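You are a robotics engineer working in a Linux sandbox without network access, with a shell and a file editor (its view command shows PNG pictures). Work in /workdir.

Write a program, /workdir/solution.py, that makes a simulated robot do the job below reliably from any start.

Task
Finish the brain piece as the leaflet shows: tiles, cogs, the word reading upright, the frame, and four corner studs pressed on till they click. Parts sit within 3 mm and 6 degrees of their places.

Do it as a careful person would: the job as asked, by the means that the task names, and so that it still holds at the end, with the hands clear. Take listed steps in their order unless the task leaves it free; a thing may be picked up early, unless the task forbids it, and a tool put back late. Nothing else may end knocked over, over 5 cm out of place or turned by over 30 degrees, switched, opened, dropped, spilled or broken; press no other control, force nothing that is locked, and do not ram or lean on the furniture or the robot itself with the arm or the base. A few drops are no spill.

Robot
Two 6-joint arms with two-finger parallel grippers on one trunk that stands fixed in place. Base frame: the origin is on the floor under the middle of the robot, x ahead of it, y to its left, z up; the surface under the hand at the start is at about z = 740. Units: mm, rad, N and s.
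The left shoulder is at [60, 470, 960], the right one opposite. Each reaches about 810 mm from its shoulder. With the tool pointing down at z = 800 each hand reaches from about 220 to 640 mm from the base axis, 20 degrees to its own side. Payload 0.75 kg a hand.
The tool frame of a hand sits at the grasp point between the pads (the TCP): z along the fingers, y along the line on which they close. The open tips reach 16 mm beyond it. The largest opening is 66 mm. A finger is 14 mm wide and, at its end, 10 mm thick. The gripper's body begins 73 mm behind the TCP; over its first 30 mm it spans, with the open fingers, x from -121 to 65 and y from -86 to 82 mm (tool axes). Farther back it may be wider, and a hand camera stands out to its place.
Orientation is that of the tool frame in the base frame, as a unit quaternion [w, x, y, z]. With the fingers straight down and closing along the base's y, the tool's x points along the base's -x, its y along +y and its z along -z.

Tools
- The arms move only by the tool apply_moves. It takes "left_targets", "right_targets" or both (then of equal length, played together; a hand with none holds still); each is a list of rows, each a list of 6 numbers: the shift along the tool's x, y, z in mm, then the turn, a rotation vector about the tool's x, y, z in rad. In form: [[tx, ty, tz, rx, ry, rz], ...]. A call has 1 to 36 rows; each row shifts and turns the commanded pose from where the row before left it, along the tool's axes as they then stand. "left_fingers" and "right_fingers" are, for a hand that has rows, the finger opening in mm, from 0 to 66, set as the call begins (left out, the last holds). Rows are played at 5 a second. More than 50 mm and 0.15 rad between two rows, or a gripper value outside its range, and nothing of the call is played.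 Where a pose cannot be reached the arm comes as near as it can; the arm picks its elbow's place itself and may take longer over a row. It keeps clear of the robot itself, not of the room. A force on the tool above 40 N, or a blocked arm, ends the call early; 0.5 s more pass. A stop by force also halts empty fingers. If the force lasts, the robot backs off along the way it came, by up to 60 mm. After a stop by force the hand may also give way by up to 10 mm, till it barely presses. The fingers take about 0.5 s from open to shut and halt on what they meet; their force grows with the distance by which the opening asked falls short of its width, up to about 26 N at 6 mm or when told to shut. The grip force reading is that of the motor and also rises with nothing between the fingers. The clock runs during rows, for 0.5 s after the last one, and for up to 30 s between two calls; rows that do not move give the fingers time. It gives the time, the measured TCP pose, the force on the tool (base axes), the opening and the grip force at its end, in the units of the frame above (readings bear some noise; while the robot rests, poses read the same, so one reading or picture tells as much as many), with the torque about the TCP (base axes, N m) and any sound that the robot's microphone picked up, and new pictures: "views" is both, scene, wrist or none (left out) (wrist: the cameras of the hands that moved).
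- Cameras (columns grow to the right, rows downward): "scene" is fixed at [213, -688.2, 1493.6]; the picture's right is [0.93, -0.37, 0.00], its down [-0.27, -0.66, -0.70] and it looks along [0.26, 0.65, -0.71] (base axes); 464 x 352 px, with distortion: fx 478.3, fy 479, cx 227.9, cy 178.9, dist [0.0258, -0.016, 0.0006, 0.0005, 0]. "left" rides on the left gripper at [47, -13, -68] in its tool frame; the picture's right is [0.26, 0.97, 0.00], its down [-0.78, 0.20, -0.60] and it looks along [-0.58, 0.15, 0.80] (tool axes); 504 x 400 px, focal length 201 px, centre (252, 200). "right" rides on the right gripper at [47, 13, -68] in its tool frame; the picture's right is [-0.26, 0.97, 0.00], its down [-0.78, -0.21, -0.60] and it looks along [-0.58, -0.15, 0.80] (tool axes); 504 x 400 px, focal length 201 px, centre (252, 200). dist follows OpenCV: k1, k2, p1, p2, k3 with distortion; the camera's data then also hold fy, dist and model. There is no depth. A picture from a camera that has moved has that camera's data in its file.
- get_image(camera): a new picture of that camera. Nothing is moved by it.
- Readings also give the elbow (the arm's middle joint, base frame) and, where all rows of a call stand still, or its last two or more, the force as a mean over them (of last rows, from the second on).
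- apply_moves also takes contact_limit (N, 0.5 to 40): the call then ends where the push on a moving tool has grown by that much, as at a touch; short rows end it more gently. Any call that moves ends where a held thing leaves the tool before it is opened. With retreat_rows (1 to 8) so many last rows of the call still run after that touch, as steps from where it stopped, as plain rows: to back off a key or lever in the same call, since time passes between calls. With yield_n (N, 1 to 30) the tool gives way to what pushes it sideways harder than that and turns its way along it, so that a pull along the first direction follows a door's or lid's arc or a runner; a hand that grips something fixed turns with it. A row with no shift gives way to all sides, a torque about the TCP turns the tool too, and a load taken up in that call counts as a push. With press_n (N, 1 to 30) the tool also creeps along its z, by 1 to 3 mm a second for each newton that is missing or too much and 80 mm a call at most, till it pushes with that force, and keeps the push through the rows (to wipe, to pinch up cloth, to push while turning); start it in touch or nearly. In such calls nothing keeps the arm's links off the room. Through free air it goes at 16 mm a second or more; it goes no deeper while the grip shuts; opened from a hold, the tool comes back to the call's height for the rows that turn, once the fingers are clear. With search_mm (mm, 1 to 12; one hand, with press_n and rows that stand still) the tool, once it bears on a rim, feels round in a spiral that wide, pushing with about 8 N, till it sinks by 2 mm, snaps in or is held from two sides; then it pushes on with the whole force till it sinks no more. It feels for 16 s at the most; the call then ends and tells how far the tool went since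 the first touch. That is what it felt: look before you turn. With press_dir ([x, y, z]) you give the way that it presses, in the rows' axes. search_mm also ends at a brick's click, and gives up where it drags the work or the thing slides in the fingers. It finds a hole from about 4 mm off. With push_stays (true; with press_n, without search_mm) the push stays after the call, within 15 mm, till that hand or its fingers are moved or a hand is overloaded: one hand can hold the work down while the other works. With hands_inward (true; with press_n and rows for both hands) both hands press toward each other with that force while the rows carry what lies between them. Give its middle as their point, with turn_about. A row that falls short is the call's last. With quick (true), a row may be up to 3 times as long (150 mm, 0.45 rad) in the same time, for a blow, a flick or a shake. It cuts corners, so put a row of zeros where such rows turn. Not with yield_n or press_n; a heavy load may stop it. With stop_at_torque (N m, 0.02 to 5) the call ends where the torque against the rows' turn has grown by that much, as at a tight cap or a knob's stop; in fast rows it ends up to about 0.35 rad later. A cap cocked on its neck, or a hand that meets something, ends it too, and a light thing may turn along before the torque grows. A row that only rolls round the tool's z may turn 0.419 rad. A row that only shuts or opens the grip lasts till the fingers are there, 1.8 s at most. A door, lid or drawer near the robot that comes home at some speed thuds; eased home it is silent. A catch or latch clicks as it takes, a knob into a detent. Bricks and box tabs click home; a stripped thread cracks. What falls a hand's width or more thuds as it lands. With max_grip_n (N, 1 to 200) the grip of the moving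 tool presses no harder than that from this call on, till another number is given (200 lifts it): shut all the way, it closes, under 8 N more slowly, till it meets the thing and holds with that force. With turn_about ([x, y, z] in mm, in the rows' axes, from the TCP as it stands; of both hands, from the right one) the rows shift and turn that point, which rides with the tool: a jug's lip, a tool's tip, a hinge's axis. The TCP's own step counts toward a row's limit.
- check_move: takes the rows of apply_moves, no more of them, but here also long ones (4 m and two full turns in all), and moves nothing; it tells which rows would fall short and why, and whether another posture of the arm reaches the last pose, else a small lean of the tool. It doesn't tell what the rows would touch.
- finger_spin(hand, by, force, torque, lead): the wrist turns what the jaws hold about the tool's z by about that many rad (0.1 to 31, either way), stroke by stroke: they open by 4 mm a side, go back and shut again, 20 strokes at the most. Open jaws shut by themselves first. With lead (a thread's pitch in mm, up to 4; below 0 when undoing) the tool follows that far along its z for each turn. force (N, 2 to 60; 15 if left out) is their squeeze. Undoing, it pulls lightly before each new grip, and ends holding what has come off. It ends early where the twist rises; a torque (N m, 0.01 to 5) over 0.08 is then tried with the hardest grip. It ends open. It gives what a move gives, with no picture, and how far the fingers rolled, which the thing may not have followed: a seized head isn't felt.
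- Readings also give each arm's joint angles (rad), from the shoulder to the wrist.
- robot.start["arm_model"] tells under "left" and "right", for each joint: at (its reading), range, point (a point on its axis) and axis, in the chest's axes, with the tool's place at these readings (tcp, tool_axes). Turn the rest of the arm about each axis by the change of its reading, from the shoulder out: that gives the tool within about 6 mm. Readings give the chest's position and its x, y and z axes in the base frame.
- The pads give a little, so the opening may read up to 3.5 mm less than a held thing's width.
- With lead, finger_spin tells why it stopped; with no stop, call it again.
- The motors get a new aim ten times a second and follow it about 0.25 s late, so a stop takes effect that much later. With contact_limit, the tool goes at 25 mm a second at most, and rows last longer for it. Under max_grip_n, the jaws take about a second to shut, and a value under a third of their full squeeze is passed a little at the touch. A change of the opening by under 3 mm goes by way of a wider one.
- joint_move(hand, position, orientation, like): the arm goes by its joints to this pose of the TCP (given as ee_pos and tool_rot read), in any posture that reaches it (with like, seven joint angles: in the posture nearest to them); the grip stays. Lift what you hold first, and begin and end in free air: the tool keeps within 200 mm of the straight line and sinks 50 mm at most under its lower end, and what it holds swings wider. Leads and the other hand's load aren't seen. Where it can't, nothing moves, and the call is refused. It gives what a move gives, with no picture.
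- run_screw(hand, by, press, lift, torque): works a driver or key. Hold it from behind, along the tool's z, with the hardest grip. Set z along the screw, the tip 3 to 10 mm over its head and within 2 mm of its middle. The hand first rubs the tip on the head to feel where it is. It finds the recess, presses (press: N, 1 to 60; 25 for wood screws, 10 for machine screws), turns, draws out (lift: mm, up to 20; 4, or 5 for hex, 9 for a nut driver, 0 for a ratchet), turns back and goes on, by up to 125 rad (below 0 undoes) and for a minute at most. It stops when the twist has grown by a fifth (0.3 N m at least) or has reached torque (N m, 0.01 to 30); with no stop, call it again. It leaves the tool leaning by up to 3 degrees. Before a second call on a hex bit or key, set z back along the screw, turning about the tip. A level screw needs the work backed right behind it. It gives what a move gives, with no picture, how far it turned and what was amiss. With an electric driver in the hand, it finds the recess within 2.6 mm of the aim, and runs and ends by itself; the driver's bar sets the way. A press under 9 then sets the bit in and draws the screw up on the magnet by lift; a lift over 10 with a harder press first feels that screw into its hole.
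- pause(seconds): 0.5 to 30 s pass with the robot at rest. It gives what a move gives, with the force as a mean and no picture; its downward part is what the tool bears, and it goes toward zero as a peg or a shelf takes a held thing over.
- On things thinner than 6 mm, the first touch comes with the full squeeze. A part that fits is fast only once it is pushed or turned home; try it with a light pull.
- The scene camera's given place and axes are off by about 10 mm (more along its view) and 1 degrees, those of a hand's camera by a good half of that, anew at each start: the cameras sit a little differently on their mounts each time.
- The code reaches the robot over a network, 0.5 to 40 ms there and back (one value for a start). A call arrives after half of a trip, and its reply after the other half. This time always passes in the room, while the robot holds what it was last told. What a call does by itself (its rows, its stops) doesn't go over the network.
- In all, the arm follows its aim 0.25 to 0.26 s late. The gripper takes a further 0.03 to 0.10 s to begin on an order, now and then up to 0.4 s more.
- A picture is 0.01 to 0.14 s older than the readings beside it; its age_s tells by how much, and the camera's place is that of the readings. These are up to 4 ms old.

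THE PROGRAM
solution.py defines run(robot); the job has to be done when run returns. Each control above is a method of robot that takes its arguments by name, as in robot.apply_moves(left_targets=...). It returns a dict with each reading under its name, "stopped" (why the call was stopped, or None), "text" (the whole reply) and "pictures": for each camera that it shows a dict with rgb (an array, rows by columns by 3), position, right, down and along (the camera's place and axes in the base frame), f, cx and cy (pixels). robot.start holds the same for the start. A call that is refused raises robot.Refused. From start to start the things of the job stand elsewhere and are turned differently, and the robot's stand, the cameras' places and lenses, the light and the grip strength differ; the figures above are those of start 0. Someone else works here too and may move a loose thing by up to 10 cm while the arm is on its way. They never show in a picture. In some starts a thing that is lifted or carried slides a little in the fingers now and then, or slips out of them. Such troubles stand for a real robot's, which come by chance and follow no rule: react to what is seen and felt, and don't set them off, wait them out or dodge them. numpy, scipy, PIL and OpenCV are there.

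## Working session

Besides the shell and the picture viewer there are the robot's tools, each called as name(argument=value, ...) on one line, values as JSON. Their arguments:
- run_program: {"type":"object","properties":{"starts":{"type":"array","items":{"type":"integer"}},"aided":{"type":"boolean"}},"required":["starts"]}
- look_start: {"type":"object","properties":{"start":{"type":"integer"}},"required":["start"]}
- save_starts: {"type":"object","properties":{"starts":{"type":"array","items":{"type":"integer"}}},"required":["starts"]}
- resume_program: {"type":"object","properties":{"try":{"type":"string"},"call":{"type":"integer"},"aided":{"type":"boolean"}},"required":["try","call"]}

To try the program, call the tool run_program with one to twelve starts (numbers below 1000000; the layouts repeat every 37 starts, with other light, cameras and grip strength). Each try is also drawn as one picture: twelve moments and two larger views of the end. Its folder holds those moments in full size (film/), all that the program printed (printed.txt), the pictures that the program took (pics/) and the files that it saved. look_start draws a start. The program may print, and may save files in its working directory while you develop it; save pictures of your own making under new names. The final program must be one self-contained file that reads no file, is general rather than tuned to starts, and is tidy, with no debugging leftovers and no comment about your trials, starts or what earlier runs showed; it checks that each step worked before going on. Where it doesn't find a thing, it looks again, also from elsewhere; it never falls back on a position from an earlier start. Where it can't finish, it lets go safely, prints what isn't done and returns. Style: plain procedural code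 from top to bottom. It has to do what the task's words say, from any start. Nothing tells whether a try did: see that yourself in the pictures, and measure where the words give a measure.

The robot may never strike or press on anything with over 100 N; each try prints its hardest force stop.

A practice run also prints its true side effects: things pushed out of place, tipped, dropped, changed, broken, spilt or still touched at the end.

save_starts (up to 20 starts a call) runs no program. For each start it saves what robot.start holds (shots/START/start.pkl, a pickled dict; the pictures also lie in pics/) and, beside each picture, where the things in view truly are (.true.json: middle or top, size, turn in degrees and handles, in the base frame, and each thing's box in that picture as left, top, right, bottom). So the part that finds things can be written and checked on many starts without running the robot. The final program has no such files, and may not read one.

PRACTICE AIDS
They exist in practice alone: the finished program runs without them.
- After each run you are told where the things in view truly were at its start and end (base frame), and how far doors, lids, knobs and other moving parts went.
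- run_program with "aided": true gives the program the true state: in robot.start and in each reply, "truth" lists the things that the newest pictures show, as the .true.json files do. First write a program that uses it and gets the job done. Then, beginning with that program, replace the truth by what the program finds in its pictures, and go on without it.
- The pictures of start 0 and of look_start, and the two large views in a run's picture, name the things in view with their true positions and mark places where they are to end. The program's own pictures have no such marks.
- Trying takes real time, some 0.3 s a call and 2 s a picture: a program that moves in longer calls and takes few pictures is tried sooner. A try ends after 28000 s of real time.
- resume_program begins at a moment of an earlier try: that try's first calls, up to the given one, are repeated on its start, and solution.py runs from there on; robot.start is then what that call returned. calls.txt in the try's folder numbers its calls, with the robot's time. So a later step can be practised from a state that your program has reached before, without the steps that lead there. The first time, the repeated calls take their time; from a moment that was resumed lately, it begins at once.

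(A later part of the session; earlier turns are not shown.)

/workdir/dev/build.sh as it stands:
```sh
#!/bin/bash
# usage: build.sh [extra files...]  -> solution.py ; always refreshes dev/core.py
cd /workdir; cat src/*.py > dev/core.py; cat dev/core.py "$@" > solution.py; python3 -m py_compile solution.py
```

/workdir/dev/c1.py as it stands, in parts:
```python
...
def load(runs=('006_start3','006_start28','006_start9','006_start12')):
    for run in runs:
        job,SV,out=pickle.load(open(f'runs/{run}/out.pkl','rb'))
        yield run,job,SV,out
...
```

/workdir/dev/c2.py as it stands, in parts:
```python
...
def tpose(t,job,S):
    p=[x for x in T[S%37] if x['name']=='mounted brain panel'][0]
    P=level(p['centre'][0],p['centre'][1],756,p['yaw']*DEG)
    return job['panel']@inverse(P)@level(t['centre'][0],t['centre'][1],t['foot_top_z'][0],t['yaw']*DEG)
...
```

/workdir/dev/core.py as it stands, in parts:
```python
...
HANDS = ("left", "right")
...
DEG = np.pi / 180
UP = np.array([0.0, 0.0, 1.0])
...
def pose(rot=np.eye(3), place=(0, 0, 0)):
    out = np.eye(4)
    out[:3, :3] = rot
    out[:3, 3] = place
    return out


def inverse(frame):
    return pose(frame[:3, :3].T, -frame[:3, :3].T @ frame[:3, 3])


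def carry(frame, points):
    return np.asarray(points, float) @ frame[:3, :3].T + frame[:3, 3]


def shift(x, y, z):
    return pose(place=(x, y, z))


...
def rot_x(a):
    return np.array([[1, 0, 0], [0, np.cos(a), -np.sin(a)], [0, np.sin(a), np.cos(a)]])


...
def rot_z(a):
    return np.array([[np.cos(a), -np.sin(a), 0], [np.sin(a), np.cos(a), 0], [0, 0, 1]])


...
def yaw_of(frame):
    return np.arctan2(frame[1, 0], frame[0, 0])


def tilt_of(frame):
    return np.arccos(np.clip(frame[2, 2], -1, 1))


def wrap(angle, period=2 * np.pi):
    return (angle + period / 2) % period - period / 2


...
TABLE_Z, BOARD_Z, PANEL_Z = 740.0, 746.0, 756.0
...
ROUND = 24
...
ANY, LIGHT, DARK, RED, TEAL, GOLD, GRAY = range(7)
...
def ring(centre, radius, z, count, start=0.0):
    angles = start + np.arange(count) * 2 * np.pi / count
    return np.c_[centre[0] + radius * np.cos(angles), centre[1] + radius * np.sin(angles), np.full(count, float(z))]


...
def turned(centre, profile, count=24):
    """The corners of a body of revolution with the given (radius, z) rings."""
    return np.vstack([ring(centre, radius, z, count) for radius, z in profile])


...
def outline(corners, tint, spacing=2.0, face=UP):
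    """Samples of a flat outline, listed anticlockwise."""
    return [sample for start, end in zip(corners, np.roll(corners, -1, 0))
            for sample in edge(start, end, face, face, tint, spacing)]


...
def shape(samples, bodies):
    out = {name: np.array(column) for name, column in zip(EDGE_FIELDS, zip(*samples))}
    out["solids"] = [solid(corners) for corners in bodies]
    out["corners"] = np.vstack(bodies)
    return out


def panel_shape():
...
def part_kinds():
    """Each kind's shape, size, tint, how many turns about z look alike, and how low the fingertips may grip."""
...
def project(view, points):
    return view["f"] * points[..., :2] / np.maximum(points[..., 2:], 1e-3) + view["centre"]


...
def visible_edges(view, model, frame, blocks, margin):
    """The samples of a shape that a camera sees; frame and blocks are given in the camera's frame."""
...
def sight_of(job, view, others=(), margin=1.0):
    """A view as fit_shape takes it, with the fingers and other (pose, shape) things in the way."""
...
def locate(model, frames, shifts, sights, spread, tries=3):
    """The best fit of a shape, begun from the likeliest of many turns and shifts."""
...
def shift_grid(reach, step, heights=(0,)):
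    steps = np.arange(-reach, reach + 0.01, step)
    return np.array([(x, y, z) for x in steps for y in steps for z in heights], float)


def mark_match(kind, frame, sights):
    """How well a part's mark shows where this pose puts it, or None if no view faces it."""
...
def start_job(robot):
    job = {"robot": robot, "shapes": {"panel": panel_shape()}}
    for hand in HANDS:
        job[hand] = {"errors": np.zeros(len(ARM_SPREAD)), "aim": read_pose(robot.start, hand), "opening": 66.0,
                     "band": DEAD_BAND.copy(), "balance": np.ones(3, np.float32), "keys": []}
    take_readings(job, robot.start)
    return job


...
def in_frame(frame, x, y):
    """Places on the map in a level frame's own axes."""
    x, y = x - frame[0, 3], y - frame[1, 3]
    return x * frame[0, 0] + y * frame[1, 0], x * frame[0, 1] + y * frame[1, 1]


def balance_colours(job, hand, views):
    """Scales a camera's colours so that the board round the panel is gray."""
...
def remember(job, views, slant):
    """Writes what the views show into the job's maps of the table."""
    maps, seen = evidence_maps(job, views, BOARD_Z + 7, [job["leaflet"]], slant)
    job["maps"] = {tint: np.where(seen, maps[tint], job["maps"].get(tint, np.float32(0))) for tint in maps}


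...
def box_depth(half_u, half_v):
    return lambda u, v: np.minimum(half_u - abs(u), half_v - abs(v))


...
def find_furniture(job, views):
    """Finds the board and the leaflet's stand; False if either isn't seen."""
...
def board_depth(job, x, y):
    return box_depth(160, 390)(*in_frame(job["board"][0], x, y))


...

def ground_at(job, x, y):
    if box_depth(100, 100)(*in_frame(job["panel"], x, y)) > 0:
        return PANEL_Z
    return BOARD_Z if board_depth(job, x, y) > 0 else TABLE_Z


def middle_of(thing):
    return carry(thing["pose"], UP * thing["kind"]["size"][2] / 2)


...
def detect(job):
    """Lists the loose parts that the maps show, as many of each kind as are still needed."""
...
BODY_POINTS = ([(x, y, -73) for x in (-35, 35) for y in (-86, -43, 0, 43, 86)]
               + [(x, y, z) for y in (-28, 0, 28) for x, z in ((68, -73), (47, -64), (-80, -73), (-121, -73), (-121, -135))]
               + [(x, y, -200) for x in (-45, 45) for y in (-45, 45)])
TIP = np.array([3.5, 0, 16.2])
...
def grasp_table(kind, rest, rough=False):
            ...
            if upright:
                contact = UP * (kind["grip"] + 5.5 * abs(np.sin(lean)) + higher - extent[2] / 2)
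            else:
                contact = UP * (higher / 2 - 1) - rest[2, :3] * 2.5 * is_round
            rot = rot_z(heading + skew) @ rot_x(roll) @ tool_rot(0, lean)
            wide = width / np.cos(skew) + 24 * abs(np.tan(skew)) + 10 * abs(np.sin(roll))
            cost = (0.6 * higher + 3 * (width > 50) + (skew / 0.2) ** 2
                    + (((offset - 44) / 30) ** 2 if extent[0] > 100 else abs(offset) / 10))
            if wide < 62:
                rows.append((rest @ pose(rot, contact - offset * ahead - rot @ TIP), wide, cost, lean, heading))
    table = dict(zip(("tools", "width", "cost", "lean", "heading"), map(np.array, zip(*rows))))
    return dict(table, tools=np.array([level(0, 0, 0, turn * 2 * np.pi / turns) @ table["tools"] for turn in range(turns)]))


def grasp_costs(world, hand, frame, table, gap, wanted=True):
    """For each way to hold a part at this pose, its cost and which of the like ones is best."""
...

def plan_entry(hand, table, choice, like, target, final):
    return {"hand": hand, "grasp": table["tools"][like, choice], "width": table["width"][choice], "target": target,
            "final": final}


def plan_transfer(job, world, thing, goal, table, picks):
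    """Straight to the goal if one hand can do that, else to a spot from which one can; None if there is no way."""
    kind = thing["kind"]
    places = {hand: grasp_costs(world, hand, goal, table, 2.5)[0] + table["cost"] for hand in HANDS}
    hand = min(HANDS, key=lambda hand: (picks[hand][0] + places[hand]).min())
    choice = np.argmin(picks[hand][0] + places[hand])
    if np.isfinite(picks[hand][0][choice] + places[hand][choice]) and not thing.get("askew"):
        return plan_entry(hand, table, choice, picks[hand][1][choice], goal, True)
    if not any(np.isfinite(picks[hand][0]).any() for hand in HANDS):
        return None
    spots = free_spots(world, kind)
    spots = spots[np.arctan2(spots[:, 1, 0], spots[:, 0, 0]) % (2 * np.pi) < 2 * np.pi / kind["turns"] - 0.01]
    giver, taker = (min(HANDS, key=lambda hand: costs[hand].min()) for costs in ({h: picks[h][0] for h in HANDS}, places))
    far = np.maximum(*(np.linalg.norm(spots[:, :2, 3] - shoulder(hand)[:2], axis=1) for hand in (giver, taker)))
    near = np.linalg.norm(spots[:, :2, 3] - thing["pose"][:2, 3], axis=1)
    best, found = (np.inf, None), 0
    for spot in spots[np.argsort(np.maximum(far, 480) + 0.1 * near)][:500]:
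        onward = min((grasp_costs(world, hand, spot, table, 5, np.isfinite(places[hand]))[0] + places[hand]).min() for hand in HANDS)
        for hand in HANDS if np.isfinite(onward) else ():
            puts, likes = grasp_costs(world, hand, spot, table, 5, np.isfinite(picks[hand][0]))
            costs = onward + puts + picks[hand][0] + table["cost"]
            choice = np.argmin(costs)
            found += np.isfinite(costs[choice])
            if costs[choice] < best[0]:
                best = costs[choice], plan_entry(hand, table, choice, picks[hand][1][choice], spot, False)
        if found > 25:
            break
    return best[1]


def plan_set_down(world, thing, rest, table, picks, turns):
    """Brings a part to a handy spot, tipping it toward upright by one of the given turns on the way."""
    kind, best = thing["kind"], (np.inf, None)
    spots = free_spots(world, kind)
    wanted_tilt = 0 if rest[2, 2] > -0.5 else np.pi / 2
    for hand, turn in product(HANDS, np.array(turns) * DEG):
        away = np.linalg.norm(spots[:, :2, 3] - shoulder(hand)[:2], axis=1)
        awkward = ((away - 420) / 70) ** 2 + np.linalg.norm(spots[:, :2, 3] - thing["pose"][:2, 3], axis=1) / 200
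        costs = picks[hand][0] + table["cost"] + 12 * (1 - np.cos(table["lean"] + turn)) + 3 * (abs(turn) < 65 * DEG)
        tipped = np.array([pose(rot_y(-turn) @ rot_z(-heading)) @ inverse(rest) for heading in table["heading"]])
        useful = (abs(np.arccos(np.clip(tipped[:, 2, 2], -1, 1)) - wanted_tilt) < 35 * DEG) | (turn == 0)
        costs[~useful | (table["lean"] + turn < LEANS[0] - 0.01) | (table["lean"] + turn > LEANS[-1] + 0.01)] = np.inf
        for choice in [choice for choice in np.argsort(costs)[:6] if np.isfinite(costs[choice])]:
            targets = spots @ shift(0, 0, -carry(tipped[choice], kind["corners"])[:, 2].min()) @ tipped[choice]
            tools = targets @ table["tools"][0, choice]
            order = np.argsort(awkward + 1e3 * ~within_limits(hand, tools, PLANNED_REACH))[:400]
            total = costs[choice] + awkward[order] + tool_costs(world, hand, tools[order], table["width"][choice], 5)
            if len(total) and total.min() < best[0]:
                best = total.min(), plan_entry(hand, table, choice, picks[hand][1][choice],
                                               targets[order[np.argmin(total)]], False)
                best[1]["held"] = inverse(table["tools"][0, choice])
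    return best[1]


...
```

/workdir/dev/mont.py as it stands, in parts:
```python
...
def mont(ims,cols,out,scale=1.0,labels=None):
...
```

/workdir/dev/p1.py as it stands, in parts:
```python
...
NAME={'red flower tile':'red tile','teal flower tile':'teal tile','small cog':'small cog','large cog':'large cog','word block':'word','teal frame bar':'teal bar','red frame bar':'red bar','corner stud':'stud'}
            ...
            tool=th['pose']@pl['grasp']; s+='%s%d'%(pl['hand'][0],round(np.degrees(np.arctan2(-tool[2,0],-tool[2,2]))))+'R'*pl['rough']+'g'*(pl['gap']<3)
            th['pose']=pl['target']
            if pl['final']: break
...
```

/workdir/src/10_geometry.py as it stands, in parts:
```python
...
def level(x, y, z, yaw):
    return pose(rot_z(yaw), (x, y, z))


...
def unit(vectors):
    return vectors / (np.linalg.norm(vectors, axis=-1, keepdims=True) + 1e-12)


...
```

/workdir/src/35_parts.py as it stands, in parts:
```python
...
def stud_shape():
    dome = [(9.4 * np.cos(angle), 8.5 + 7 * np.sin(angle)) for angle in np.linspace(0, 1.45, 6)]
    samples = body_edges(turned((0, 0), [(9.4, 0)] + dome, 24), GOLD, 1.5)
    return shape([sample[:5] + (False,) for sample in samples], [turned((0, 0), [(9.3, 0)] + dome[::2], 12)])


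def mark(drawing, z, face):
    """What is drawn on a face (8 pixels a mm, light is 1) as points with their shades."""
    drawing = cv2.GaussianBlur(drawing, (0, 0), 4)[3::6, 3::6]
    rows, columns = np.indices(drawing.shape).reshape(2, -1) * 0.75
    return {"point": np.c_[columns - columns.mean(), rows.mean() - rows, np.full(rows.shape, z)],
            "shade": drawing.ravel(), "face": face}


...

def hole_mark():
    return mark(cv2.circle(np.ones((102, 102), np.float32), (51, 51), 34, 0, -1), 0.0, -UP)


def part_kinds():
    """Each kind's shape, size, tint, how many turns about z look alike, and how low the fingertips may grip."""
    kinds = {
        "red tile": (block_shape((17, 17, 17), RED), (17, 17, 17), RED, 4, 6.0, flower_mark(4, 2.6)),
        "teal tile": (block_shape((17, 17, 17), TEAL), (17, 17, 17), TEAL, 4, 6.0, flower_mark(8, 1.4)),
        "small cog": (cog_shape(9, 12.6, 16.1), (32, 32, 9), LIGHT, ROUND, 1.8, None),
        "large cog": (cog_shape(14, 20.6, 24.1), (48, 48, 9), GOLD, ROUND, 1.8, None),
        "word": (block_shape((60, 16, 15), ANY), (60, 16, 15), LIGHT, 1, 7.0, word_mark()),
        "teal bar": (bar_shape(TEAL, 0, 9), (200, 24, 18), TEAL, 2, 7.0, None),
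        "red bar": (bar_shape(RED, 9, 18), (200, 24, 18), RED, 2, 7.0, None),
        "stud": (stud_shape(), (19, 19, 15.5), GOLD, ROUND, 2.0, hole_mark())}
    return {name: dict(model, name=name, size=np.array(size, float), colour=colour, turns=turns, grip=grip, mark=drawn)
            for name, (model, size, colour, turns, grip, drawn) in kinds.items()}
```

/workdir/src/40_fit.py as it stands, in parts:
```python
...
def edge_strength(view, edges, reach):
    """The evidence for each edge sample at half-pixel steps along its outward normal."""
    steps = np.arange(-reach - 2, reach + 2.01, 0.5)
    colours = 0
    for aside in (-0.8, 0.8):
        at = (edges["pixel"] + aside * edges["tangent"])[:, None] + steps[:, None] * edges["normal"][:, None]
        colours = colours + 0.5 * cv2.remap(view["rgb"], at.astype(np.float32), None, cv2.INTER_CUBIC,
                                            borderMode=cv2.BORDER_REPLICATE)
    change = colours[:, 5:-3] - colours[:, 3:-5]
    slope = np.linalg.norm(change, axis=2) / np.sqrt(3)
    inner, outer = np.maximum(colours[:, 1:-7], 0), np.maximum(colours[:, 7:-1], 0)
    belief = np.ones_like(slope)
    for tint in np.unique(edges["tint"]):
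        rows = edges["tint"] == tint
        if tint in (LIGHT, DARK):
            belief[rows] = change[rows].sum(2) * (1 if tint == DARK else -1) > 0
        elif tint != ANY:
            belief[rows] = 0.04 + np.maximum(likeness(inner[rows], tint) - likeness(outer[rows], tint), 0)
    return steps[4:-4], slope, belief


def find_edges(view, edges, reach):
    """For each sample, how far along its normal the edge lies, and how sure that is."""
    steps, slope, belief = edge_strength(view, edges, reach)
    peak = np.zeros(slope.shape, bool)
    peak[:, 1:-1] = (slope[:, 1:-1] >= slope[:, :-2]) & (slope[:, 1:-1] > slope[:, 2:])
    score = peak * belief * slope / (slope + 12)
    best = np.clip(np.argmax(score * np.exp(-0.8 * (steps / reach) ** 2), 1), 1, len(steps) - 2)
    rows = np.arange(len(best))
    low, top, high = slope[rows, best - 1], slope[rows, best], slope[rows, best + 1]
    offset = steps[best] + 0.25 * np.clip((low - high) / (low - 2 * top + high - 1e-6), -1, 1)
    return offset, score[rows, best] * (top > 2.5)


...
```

View /workdir/dev/a.png

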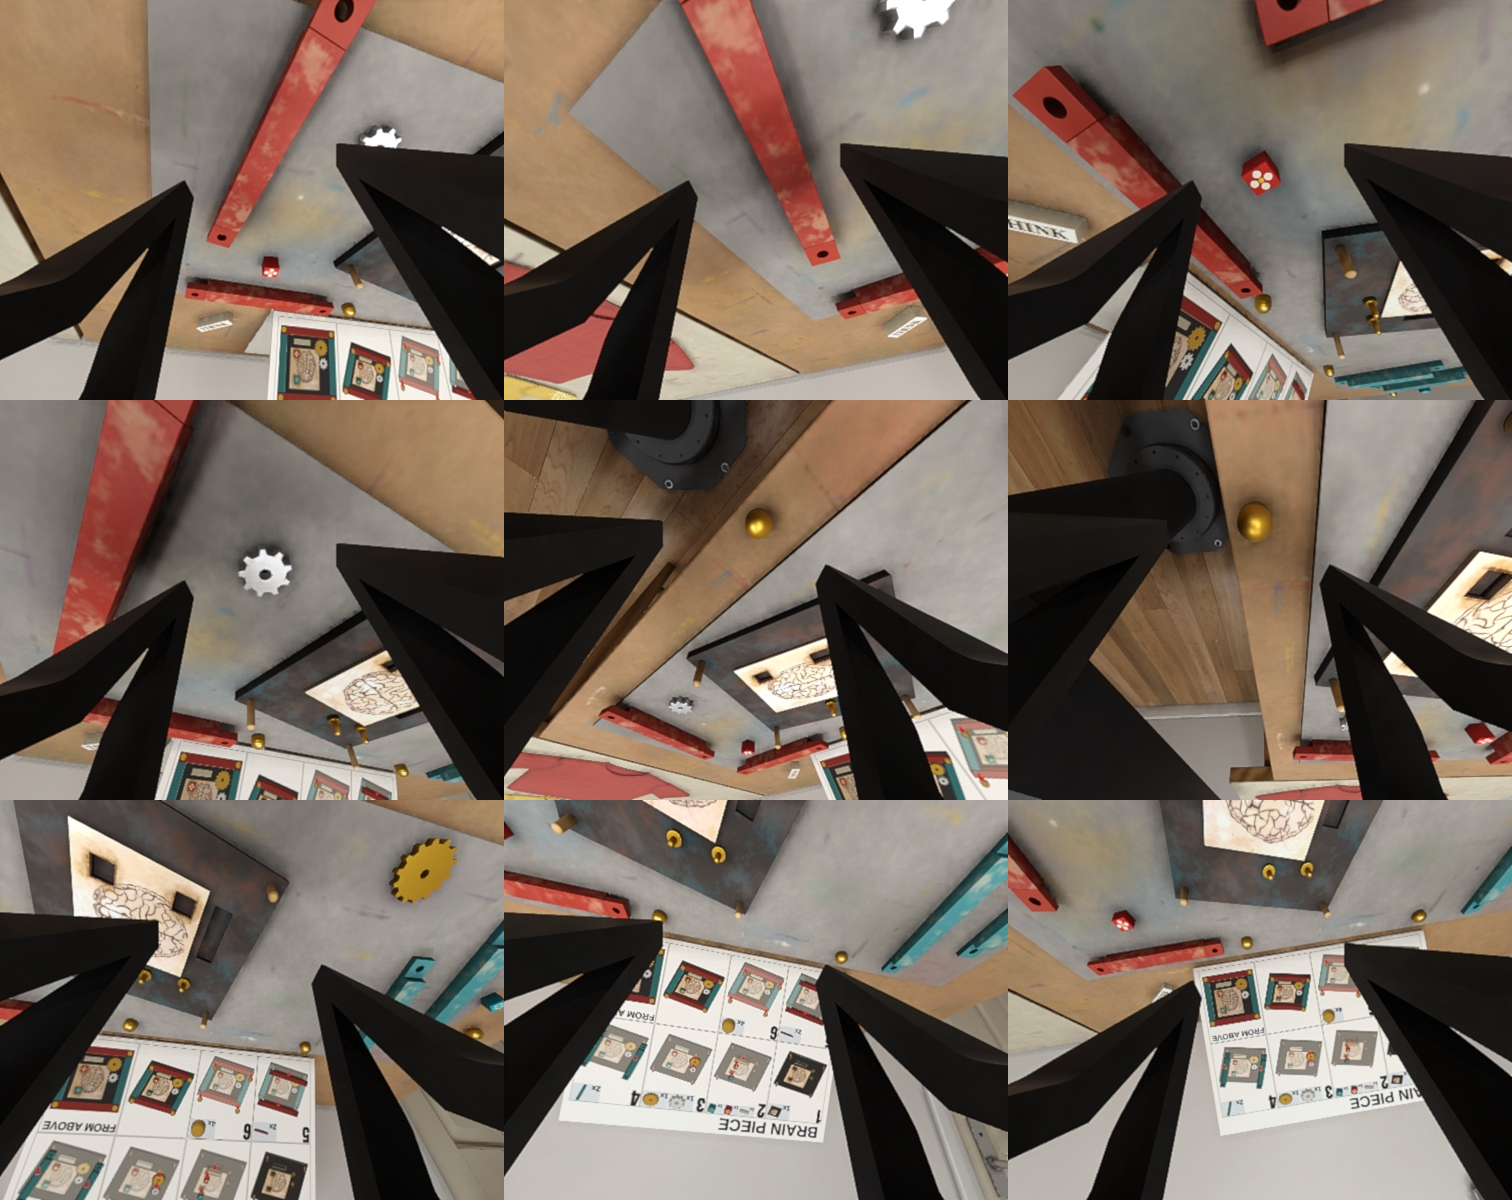

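```bash
cd /workdir; cat dev/c1.py | head -20; python3 - <<'E'
import re
s=open('src/55_survey.py').read()
s=s.replace('''    job = {"robot": robot, "shapes": {"panel": panel_shape()}}
''','''    job = {"robot": robot, "panel shape": panel_shape(), "kinds": part_kinds(), "maps": {},
           "placed": [], "loose": [], "mistaken": []}
''')
open('src/55_survey.py','w').write(s)
s=open('src/70_plan.py').read()
s=s.replace('''def plan_entry(hand, table, choice, like, target, final):
    return {"hand": hand, "grasp": table["tools"][like, choice], "width": table["width"][choice], "target": target,
            "final": final}
''','''def plan_entry(hand, table, choice, like, put, final):
    return {"hand": hand, "grasp": table["tools"][like, choice], "width": table["width"][choice], "put": put,
            "final": final}
''')
s=s.replace('''    places = {hand: grasp_costs(world, hand, goal, table, 2.5)[0] + table["cost"] for hand in HANDS}
''','''    ends = {hand: grasp_costs(world, hand, goal, table, 2.5) for hand in HANDS}
    places = {hand: ends[hand][0] + table["cost"] for hand in HANDS}
''')
s=s.replace('''        return plan_entry(hand, table, choice, picks[hand][1][choice], goal, True)
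''','''        put = goal @ table["tools"][ends[hand][1][choice], choice]
        return plan_entry(hand, table, choice, picks[hand][1][choice], put, True)
''')
s=s.replace('''                best = costs[choice], plan_entry(hand, table, choice, picks[hand][1][choice], spot, False)
''','''                put = spot @ table["tools"][likes[choice], choice]
                best = costs[choice], plan_entry(hand, table, choice, picks[hand][1][choice], put, False)
''')
s=s.replace('''                                               targets[order[np.argmin(total)]], False)
                best[1]["held"] = inverse(table["tools"][0, choice])
''','''                                               tools[order[np.argmin(total)]], False)
''')
s=s.replace('''            if wide < 62:
''','''            if wide < 62 and (BODY_POINTS @ rot[2]).min() - TIP @ rot[2] + contact[2] > extent[2] / 2 + 4:
''')
open('src/70_plan.py','w').write(s)
s=open('dev/p1.py').read()
s=s.replace("th['pose']=pl['target']","th['pose']=pl['put']@inverse(pl['grasp'])")
open('dev/p1.py','w').write(s)
E
cat > src/65_recognise.py <<'E'
# ---------------------------------------------------------------- telling how a part lies

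LEAST_MATCH = 0.5
CUBE_TURNS = np.round(Rotation.create_group("O").as_matrix())


def about_middle(kind, rot):
    """The pose, in a part's frame, that turns it about its middle."""
    middle = UP * kind["size"][2] / 2
    return pose(rot, middle - rot @ middle)


def likely_poses(job, thing, tilts):
    """Poses in which a part may lie about where it was spotted, tilted by each of the rotation vectors."""
    kind, middle, yaw = thing["kind"], middle_of(thing), yaw_of(thing["pose"])
    if kind["name"] == "stud":
        rots = [np.eye(3), rot_x(np.pi)] + [rot_z(turn * DEG) @ rot_x(np.pi / 2) for turn in range(0, 360, 30)]
    elif "bar" in kind["name"]:
        rots = [rot_z(yaw + turn * DEG) @ rot_x(roll * DEG) for turn in (-3, 0, 3) for roll in (0, 90, 180, 270)]
    elif kind["name"] == "word":
        rots = [rot_z(yaw + turn * DEG) for turn in range(-15, 16, 5)]
    else:
        rots = [rot_z(turn * DEG) for turn in (range(0, 90, 10) if "tile" in kind["name"] else range(0, 40, 7))]
    frames = []
    for rot, tilt in product(rots, tilts):
        rot = cv2.Rodrigues(tilt)[0] @ rot
        frame = pose(rot, middle - rot @ UP * kind["size"][2] / 2)
        corners = carry(frame, kind["corners"])
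        frames.append(shift(0, 0, (ground_at(job, *corners[:, :2].T) - corners[:, 2]).max()) @ frame)
    return frames


def marked_side(kind, frame, sights):
    """Of the poses in which a block's outline looks the same, that which best fits the mark seen or not seen."""
    best = (-np.inf, frame)
    for rot in CUBE_TURNS:
        if abs(abs(rot) @ kind["size"] - kind["size"]).max() < 2:
            other = frame @ about_middle(kind, rot)
            score = mark_match(kind, other, sights)
            if score is None:
                score = 0.25 if other[2, 2] < -0.5 else 0.3
            best = max(best, (score, other), key=lambda pair: pair[0])
    return best[1]


def recognise(job, thing, views):
    """Measures a spotted part's pose in close views; False if they don't show it."""
    kind, sights = thing["kind"], [sight_of(job, view) for view in views]
    shifts, spread = shift_grid(12, 1.5), [4, 4, 3] + [5 * DEG] * 3
    fit = locate(kind, likely_poses(job, thing, [np.zeros(3)]), shifts, sights, spread, 6)
    corners = carry(fit["pose"], kind["corners"] * [1.3, 1.3, 1])
    uneven = np.ptp(ground_at(job, *corners[:, :2].T)) > 0
    if uneven or fit["match"] < 0.75:
        most = min(25 * DEG, 10 / kind["size"][0] + 3 * DEG)
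        tilts = np.vstack([ring((0, 0), most * part, 0, 8) for part in (0.5, 1)])
        other = locate(kind, likely_poses(job, thing, tilts), shift_grid(12, 2, (-3, 0, 3)), sights, spread, 8)
        fit = other if other["match"] > fit["match"] + 0.02 else fit
    thing["pose"], thing["match"] = fit["pose"], fit["match"]
    if kind["turns"] < ROUND and kind["mark"]:
        thing["pose"] = marked_side(kind, fit["pose"], sights)
    return fit["match"] > LEAST_MATCH


E
python3 - <<'E'
s=open('/workdir/src/60_detect.py').read()
old=s[s.index('def ground_at'):s.index('def middle_of')]
s=s.replace(old,'''def ground_at(job, x, y):
    on_panel = box_depth(100, 100)(*in_frame(job["panel"], x, y)) > 0
    return np.where(on_panel, PANEL_Z, np.where(board_depth(job, x, y) > 0, BOARD_Z, TABLE_Z))


''')
open('/workdir/src/60_detect.py','w').write(s)
E
dev/build.sh
cat > dev/show.py <<'E'
import sys; sys.path.insert(0,'/workdir/dev')
from core import *
from mont import mont
np.set_printoptions(suppress=True,linewidth=200,precision=2)
def overlay(job,view,items,centre=None,half=50,scale=3,others=(),cam=None):
    """items: (pose, model); crop round centre (world point)"""
    s=sight_of(job,view,others); cam=s[1]
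    im=cv2.cvtColor(view['raw'],cv2.COLOR_RGB2BGR)
    if centre is None: o=np.array([0,0]); crop=im
    else:
        c=project(view,carry(inverse(cam),centre)); o=np.round(c).astype(int)-half
        crop=cv2.warpAffine(im,np.float32([[1,0,-o[0]],[0,1,-o[1]]]),(2*half,2*half))
    crop=cv2.resize(crop,None,fx=scale,fy=scale,interpolation=cv2.INTER_CUBIC)
    for k,(f,m) in enumerate(items):
        e=visible_edges(view,m,inverse(cam)@f,s[2],s[3])
        for p in e['pixel']:
            q=(p-o+0.5)*scale-0.5
            cv2.circle(crop,(int(round(q[0])),int(round(q[1]))),1 if scale>1.5 else 0,[(0,255,0),(255,0,255),(255,255,0)][k%3],-1)
    return crop
E
cat > dev/r1.py <<'E'
import sys,pickle,time; sys.path.insert(0,'dev'); from c2 import *; from show import *; from d1 import NAME
ims=[];lab=[]
for run,job,SV,out in load():
    job['kinds']=part_kinds(); job.update(placed=[],mistaken=[],maps={})
    for h in HANDS: balance_colours(job,h,SV[h])
    V=SV['left']+SV['right']; find_furniture(job,V); remember(job,V,2.1); detect(job); S=int(run.split('start')[1])
    groups={}
    for t,v,e in out: v['rgb']=v['raw']*job[v['hand']]['balance']; groups.setdefault(tuple(t['centre']),(t,[]))[1].append(v)
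    for t,vs in groups.values():
        c=tpose(t,job,S); th=min((f for f in job['loose'] if f['kind']['name']==NAME[t['name']]),key=lambda f:np.linalg.norm(f['pose'][:2,3]-c[:2,3]))
        t0=time.time(); ok=recognise(job,th,[vs[0]]+vs[-2:])
        print(run,NAME[t['name']],ok,'%.2f'%th['match'],'d',middle_of(th)-np.r_[c[:2,3],t['centre'][2]],'tilt %.0f/%d'%(tilt_of(th['pose'])/DEG,t['tilt']),'yaw %.1f'%(wrap(yaw_of(th['pose'])-yaw_of(c),2*np.pi/th['kind']['turns'])/DEG),'%.1fs'%(time.time()-t0))
        big='bar' in t['name']
        ims.append(overlay(job,vs[-1],[(th['pose'],th['kind'])],middle_of(th),150 if big else 50,0.7 if big else 2.1)); lab.append('%s %d'%(run[4:],t['tilt']))
mont(ims,7,'dev/a.png',1,lab)
E
python3 dev/r1.py
```

```text
import sys,pickle; sys.path.insert(0,'dev'); from core import *; from mont import mont
def load(runs=('006_start3','006_start28','006_start9','006_start12')):
    for run in runs:
        job,SV,out=pickle.load(open(f'runs/{run}/out.pkl','rb'))
        yield run,job,SV,out
def crop(job,v,c,r=40,s=4,g=1):
    p=project(v,carry(inverse(view_camera(job,v)),c))
    im=cv2.getRectSubPix(cv2.cvtColor(v['raw'],cv2.COLOR_RGB2BGR),(2*r,2*r),tuple(map(float,p)))
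    return cv2.resize((255*(im/255.)**g).astype(np.uint8),None,fx=s,fy=s,interpolation=cv2.INTER_CUBIC)
if __name__=='__main__':
    ims=[];lab=[]
    for run,job,SV,out in load():
        for i,(t,v,e) in enumerate(out):
            if sys.argv[1] in t['name'] and i%4: ims.append(crop(job,v,np.array(t['centre'],float),int(sys.argv[2]),int(sys.argv[3]))); lab.append(f'{run[4:]} {i}')
    mont(ims[:int(sys.argv[5])],int(sys.argv[4]),'dev/a.png',1,lab)
006_start3 red bar True 0.79 d [-1.16  0.24  0.05] tilt 0/0 yaw -0.1 13.6s
006_start3 red tile True 0.80 d [-0.27 -0.55  0.65] tilt 2/0 yaw -0.1 0.8s
006_start3 small cog True 0.89 d [-0.91  0.13  0.34] tilt 1/0 yaw -4.4 0.5s
006_start3 stud True 0.75 d [ 0.74  0.98 -0.2 ] tilt 2/0 yaw 0.6 0.6s
006_start3 large cog True 0.77 d [1.07 0.73 1.2 ] tilt 1/0 yaw -2.1 4.6s
006_start3 teal bar True 0.73 d [ 1.78 -0.49 -0.03] tilt 1/0 yaw -0.6 12.0s
006_start3 teal tile True 0.86 d [ 2.55  0.04 -0.11] tilt 1/0 yaw -0.1 6.9s
006_start3 stud True 0.68 d [ 2.83 -0.88  0.61] tilt 88/90 yaw 3.5 6.6s
006_start28 red bar True 0.70 d [-0.1   0.13 -0.41] tilt 1/0 yaw -0.2 14.0s
006_start28 small cog True 0.90 d [0.1  0.19 0.23] tilt 1/0 yaw 1.2 0.4s
006_start28 stud True 0.59 d [-0.05  0.38 -0.19] tilt 14/0 yaw -2.6 6.4s
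006_start28 red tile True 0.78 d [0.21 0.15 0.88] tilt 1/0 yaw -0.4 0.9s
006_start28 stud True 0.51 d [0.68 0.01 0.49] tilt 178/180 yaw 5.3 6.6s
006_start28 teal bar True 0.72 d [0.62 0.25 0.79] tilt 2/0 yaw -0.1 12.9s
006_start9 stud True 0.75 d [-0.05  0.03  0.7 ] tilt 1/0 yaw 5.6 6.0s
006_start9 red bar True 0.86 d [0.56 0.1  0.63] tilt 1/0 yaw -0.3 13.2s
006_start9 small cog True 0.91 d [0.09 0.02 1.08] tilt 1/0 yaw -3.4 0.4s
006_start9 red tile True 0.80 d [0.03 0.26 0.74] tilt 1/0 yaw -0.7 5.8s
006_start9 word True 0.65 d [ 0.46 -0.45 -1.46] tilt 90/90 yaw 179.7 9.7s
006_start9 large cog True 0.82 d [0.34 0.08 1.64] tilt 1/0 yaw -7.5 0.6s
006_start9 teal bar True 0.71 d [0.81 0.42 0.53] tilt 1/0 yaw 0.0 15.1s
006_start9 teal tile True 0.83 d [0.14 1.17 1.26] tilt 2/0 yaw 0.0 0.8s
006_start12 red bar True 0.86 d [-0.65  0.07 -0.22] tilt 0/0 yaw 0.0 1.0s
006_start12 word True 0.85 d [-0.31  0.42 -0.14] tilt 1/0 yaw 0.2 1.0s
006_start12 stud True 0.81 d [-0.38  0.67 -0.28] tilt 3/0 yaw -3.0 0.7s
006_start12 red tile True 0.88 d [-0.37  0.57  0.92] tilt 1/0 yaw -0.2 0.9s
006_start12 large cog True 0.87 d [-0.2   0.36  1.47] tilt 0/0 yaw 6.9 0.6s
006_start12 teal bar True 0.68 d [0.32 0.58 0.21] tilt 2/0 yaw 0.2 13.1s
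```

View /workdir/dev/a.png

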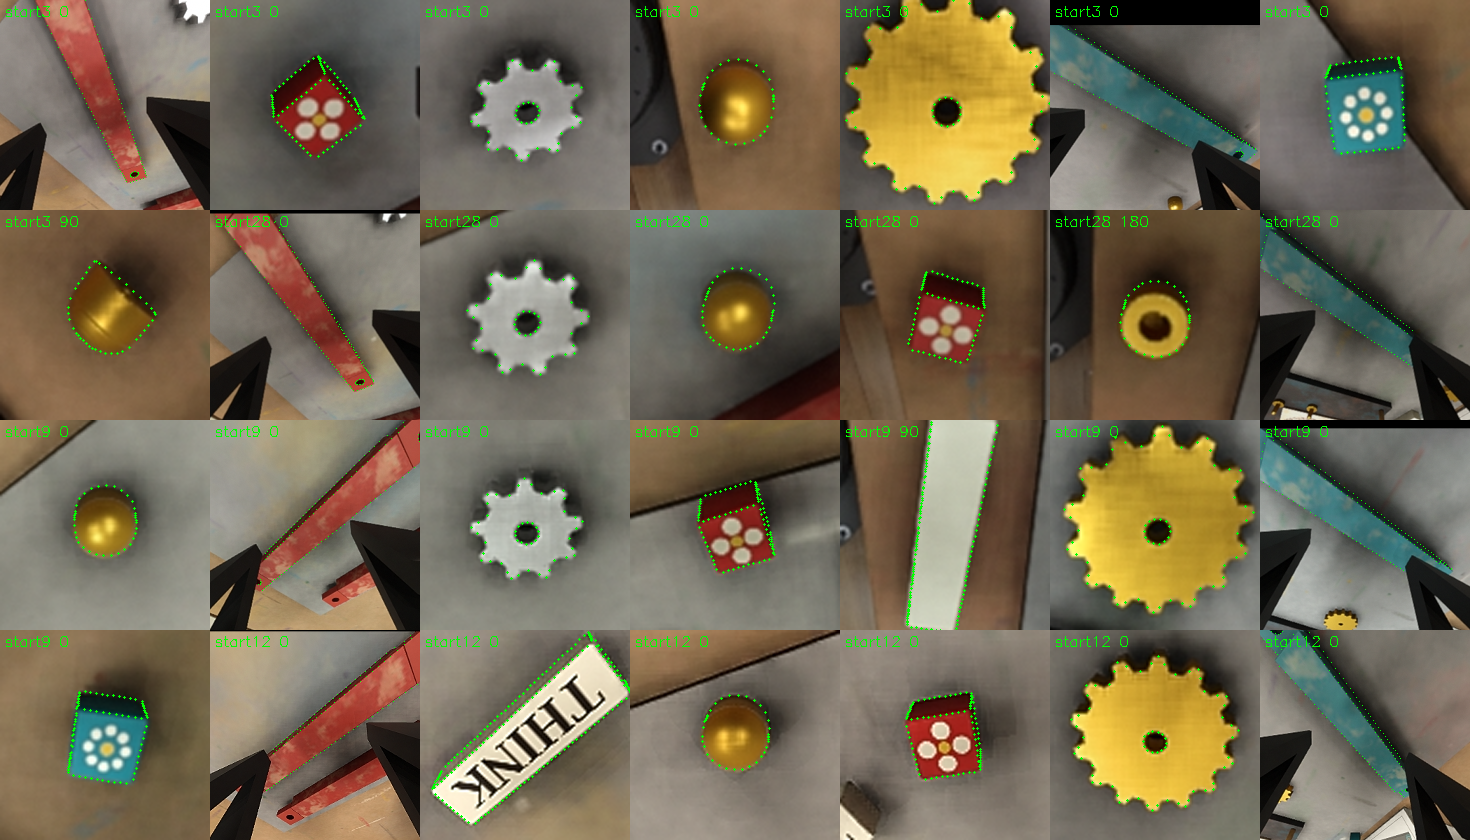

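```bash
cd /workdir; python3 - <<'E'
s=open('src/65_recognise.py').read()
old=s[s.index('def recognise'):]
s=s.replace(old,'''def slope_under(job, thing):
    """The axis about which a step in the ground may tilt a part; zero on flat ground."""
    corners = carry(thing["pose"], thing["kind"]["corners"])[:, :2]
    away = corners - corners.mean(0)
    ground = ground_at(job, *(corners + 4 * unit(away)).T)
    uphill = np.linalg.lstsq(away, ground - ground.mean(), rcond=None)[0]
    return unit(np.array([uphill[1], -uphill[0], 0])) * (np.ptp(ground) > 0)


def recognise(job, thing, views):
    """Measures a spotted part's pose in close views; False if they don't show it."""
    kind, sights = thing["kind"], [sight_of(job, view) for view in views]
    spread, most = [4, 4, 3] + [4 * DEG] * 3, min(25 * DEG, 8 / kind["size"][0] + 2 * DEG)
    fit = locate(kind, likely_poses(job, thing, [np.zeros(3)]), shift_grid(12, 1.5), sights, spread, 6)
    thing["pose"] = fit["pose"] if fit["match"] > LEAST_MATCH else thing["pose"]
    axis = slope_under(job, thing)
    if axis.any() or fit["match"] < LEAST_MATCH + 0.1:
        tilts = np.outer([0.35, 0.7, 1], axis * most) if axis.any() else ring((0, 0), most * 0.8, 0, 6)
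        other = locate(kind, likely_poses(job, thing, tilts), shift_grid(10, 2, (-3, 0, 3)), sights, spread, 6)
        fit = other if other["match"] > fit["match"] + (0.01 if axis.any() else 0.08) else fit
    thing["pose"], thing["match"] = fit["pose"], fit["match"]
    if kind["mark"] and kind["turns"] < ROUND:
        thing["pose"] = marked_side(kind, fit["pose"], sights)
    if kind["turns"] == ROUND and abs(fit["pose"][2, 2]) < 0.5:
        thing["pose"] = fit["pose"] @ level(0, 0, 0, np.arctan2(fit["pose"][2, 1], fit["pose"][2, 0]))
    thing["askew"] = kind["name"] == "stud" and slope_under(job, thing).any()
    return fit["match"] > LEAST_MATCH


''')
s=s.replace('LEAST_MATCH = 0.5','LEAST_MATCH = 0.45')
open('src/65_recognise.py','w').write(s)
s=open('src/35_parts.py').read()
s=s.replace('''    return shape([sample[:5] + (False,) for sample in samples], [turned((0, 0), [(9.3, 0)] + dome[::2], 12)])
''','''    samples = [sample[:5] + (False,) for sample in samples] + outline(ring((0, 0), 4.3, 0, 16)[::-1], DARK, 2, -UP)
    return shape(samples, [turned((0, 0), [(9.3, 0)] + dome[::2], 12)])
''')
s=s.replace('''def hole_mark():
    return mark(cv2.circle(np.ones((102, 102), np.float32), (51, 51), 34, 0, -1), 0.0, -UP)


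''','').replace('ROUND, 2.0, hole_mark())','ROUND, 2.0, None)')
open('src/35_parts.py','w').write(s)
s=open('src/40_fit.py').read()
s=s.replace('''    return steps[4:-4], slope, belief
''','''    return steps[4:-4], slope, belief * slope / (slope + 4 + 0.06 * np.maximum(colours[:, 4:-4].mean(2), 0))
''').replace('score = peak * belief * slope / (slope + 12)','score = peak * belief')
open('src/40_fit.py','w').write(s)
s=open('src/65_recognise.py').read()
s=s.replace('if kind["mark"] and kind["turns"] < ROUND:','if kind["mark"]:')
open('src/65_recognise.py','w').write(s)
E
dev/build.sh; python3 dev/r1.py
```

```text
006_start3 red bar True 0.80 d [-1.14  0.26  0.08] tilt 0/0 yaw -0.1 3.5s
006_start3 red tile True 0.81 d [-0.28 -0.56  0.66] tilt 2/0 yaw -0.1 0.8s
006_start3 small cog True 0.89 d [-0.9   0.13  0.31] tilt 1/0 yaw -4.5 0.5s
006_start3 stud True 0.82 d [ 0.75  0.96 -0.2 ] tilt 2/0 yaw 0.0 0.7s
006_start3 large cog True 0.78 d [1.05 0.75 1.19] tilt 0/0 yaw -0.8 0.5s
006_start3 teal bar True 0.76 d [ 1.79 -0.5  -0.03] tilt 1/0 yaw -0.6 1.0s
006_start3 teal tile True 0.87 d [ 2.55  0.03 -0.11] tilt 1/0 yaw -0.3 2.2s
006_start3 stud True 0.68 d [ 2.86 -0.86  0.7 ] tilt 90/90 yaw 5.8 0.7s
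006_start28 red bar True 0.72 d [-0.07  0.15 -0.36] tilt 0/0 yaw -0.2 3.3s
006_start28 small cog True 0.90 d [0.1  0.19 0.23] tilt 1/0 yaw 1.2 0.5s
006_start28 stud True 0.56 d [-0.05  0.38 -0.61] tilt 3/0 yaw -5.9 0.6s
006_start28 red tile True 0.80 d [0.22 0.15 0.87] tilt 1/0 yaw 0.1 0.7s
006_start28 stud True 0.63 d [0.73 0.04 0.6 ] tilt 179/180 yaw -5.8 0.5s
006_start28 teal bar True 0.73 d [0.62 0.25 0.8 ] tilt 2/0 yaw -0.1 0.9s
006_start9 stud True 0.78 d [-0.1   0.06  0.64] tilt 1/0 yaw 2.3 0.7s
006_start9 red bar True 0.86 d [0.56 0.09 0.63] tilt 1/0 yaw -0.3 3.7s
006_start9 small cog True 0.91 d [0.09 0.02 1.09] tilt 1/0 yaw -3.4 0.5s
006_start9 red tile True 0.80 d [0.06 0.26 0.77] tilt 1/0 yaw -0.7 1.9s
006_start9 word True 0.64 d [ 0.84 -0.25 -0.25] tilt 84/90 yaw -178.2 0.8s
006_start9 large cog True 0.82 d [0.34 0.09 1.63] tilt 1/0 yaw -3.4 0.5s
006_start9 teal bar True 0.73 d [0.81 0.42 0.54] tilt 1/0 yaw 0.0 0.9s
006_start9 teal tile True 0.84 d [0.14 1.1  1.33] tilt 2/0 yaw -0.5 0.8s
006_start12 red bar True 0.86 d [-0.64  0.07 -0.22] tilt 0/0 yaw 0.0 1.0s
006_start12 word True 0.86 d [-0.31  0.42 -0.15] tilt 1/0 yaw 0.2 0.9s
006_start12 stud True 0.81 d [-0.39  0.62 -0.12] tilt 4/0 yaw -2.7 0.6s
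006_start12 red tile True 0.88 d [-0.37  0.56  0.91] tilt 1/0 yaw -0.2 0.8s
006_start12 large cog True 0.87 d [-0.2   0.36  1.48] tilt 0/0 yaw 6.9 0.5s
006_start12 teal bar True 0.68 d [0.33 0.56 0.23] tilt 1/0 yaw 0.2 3.2s
```

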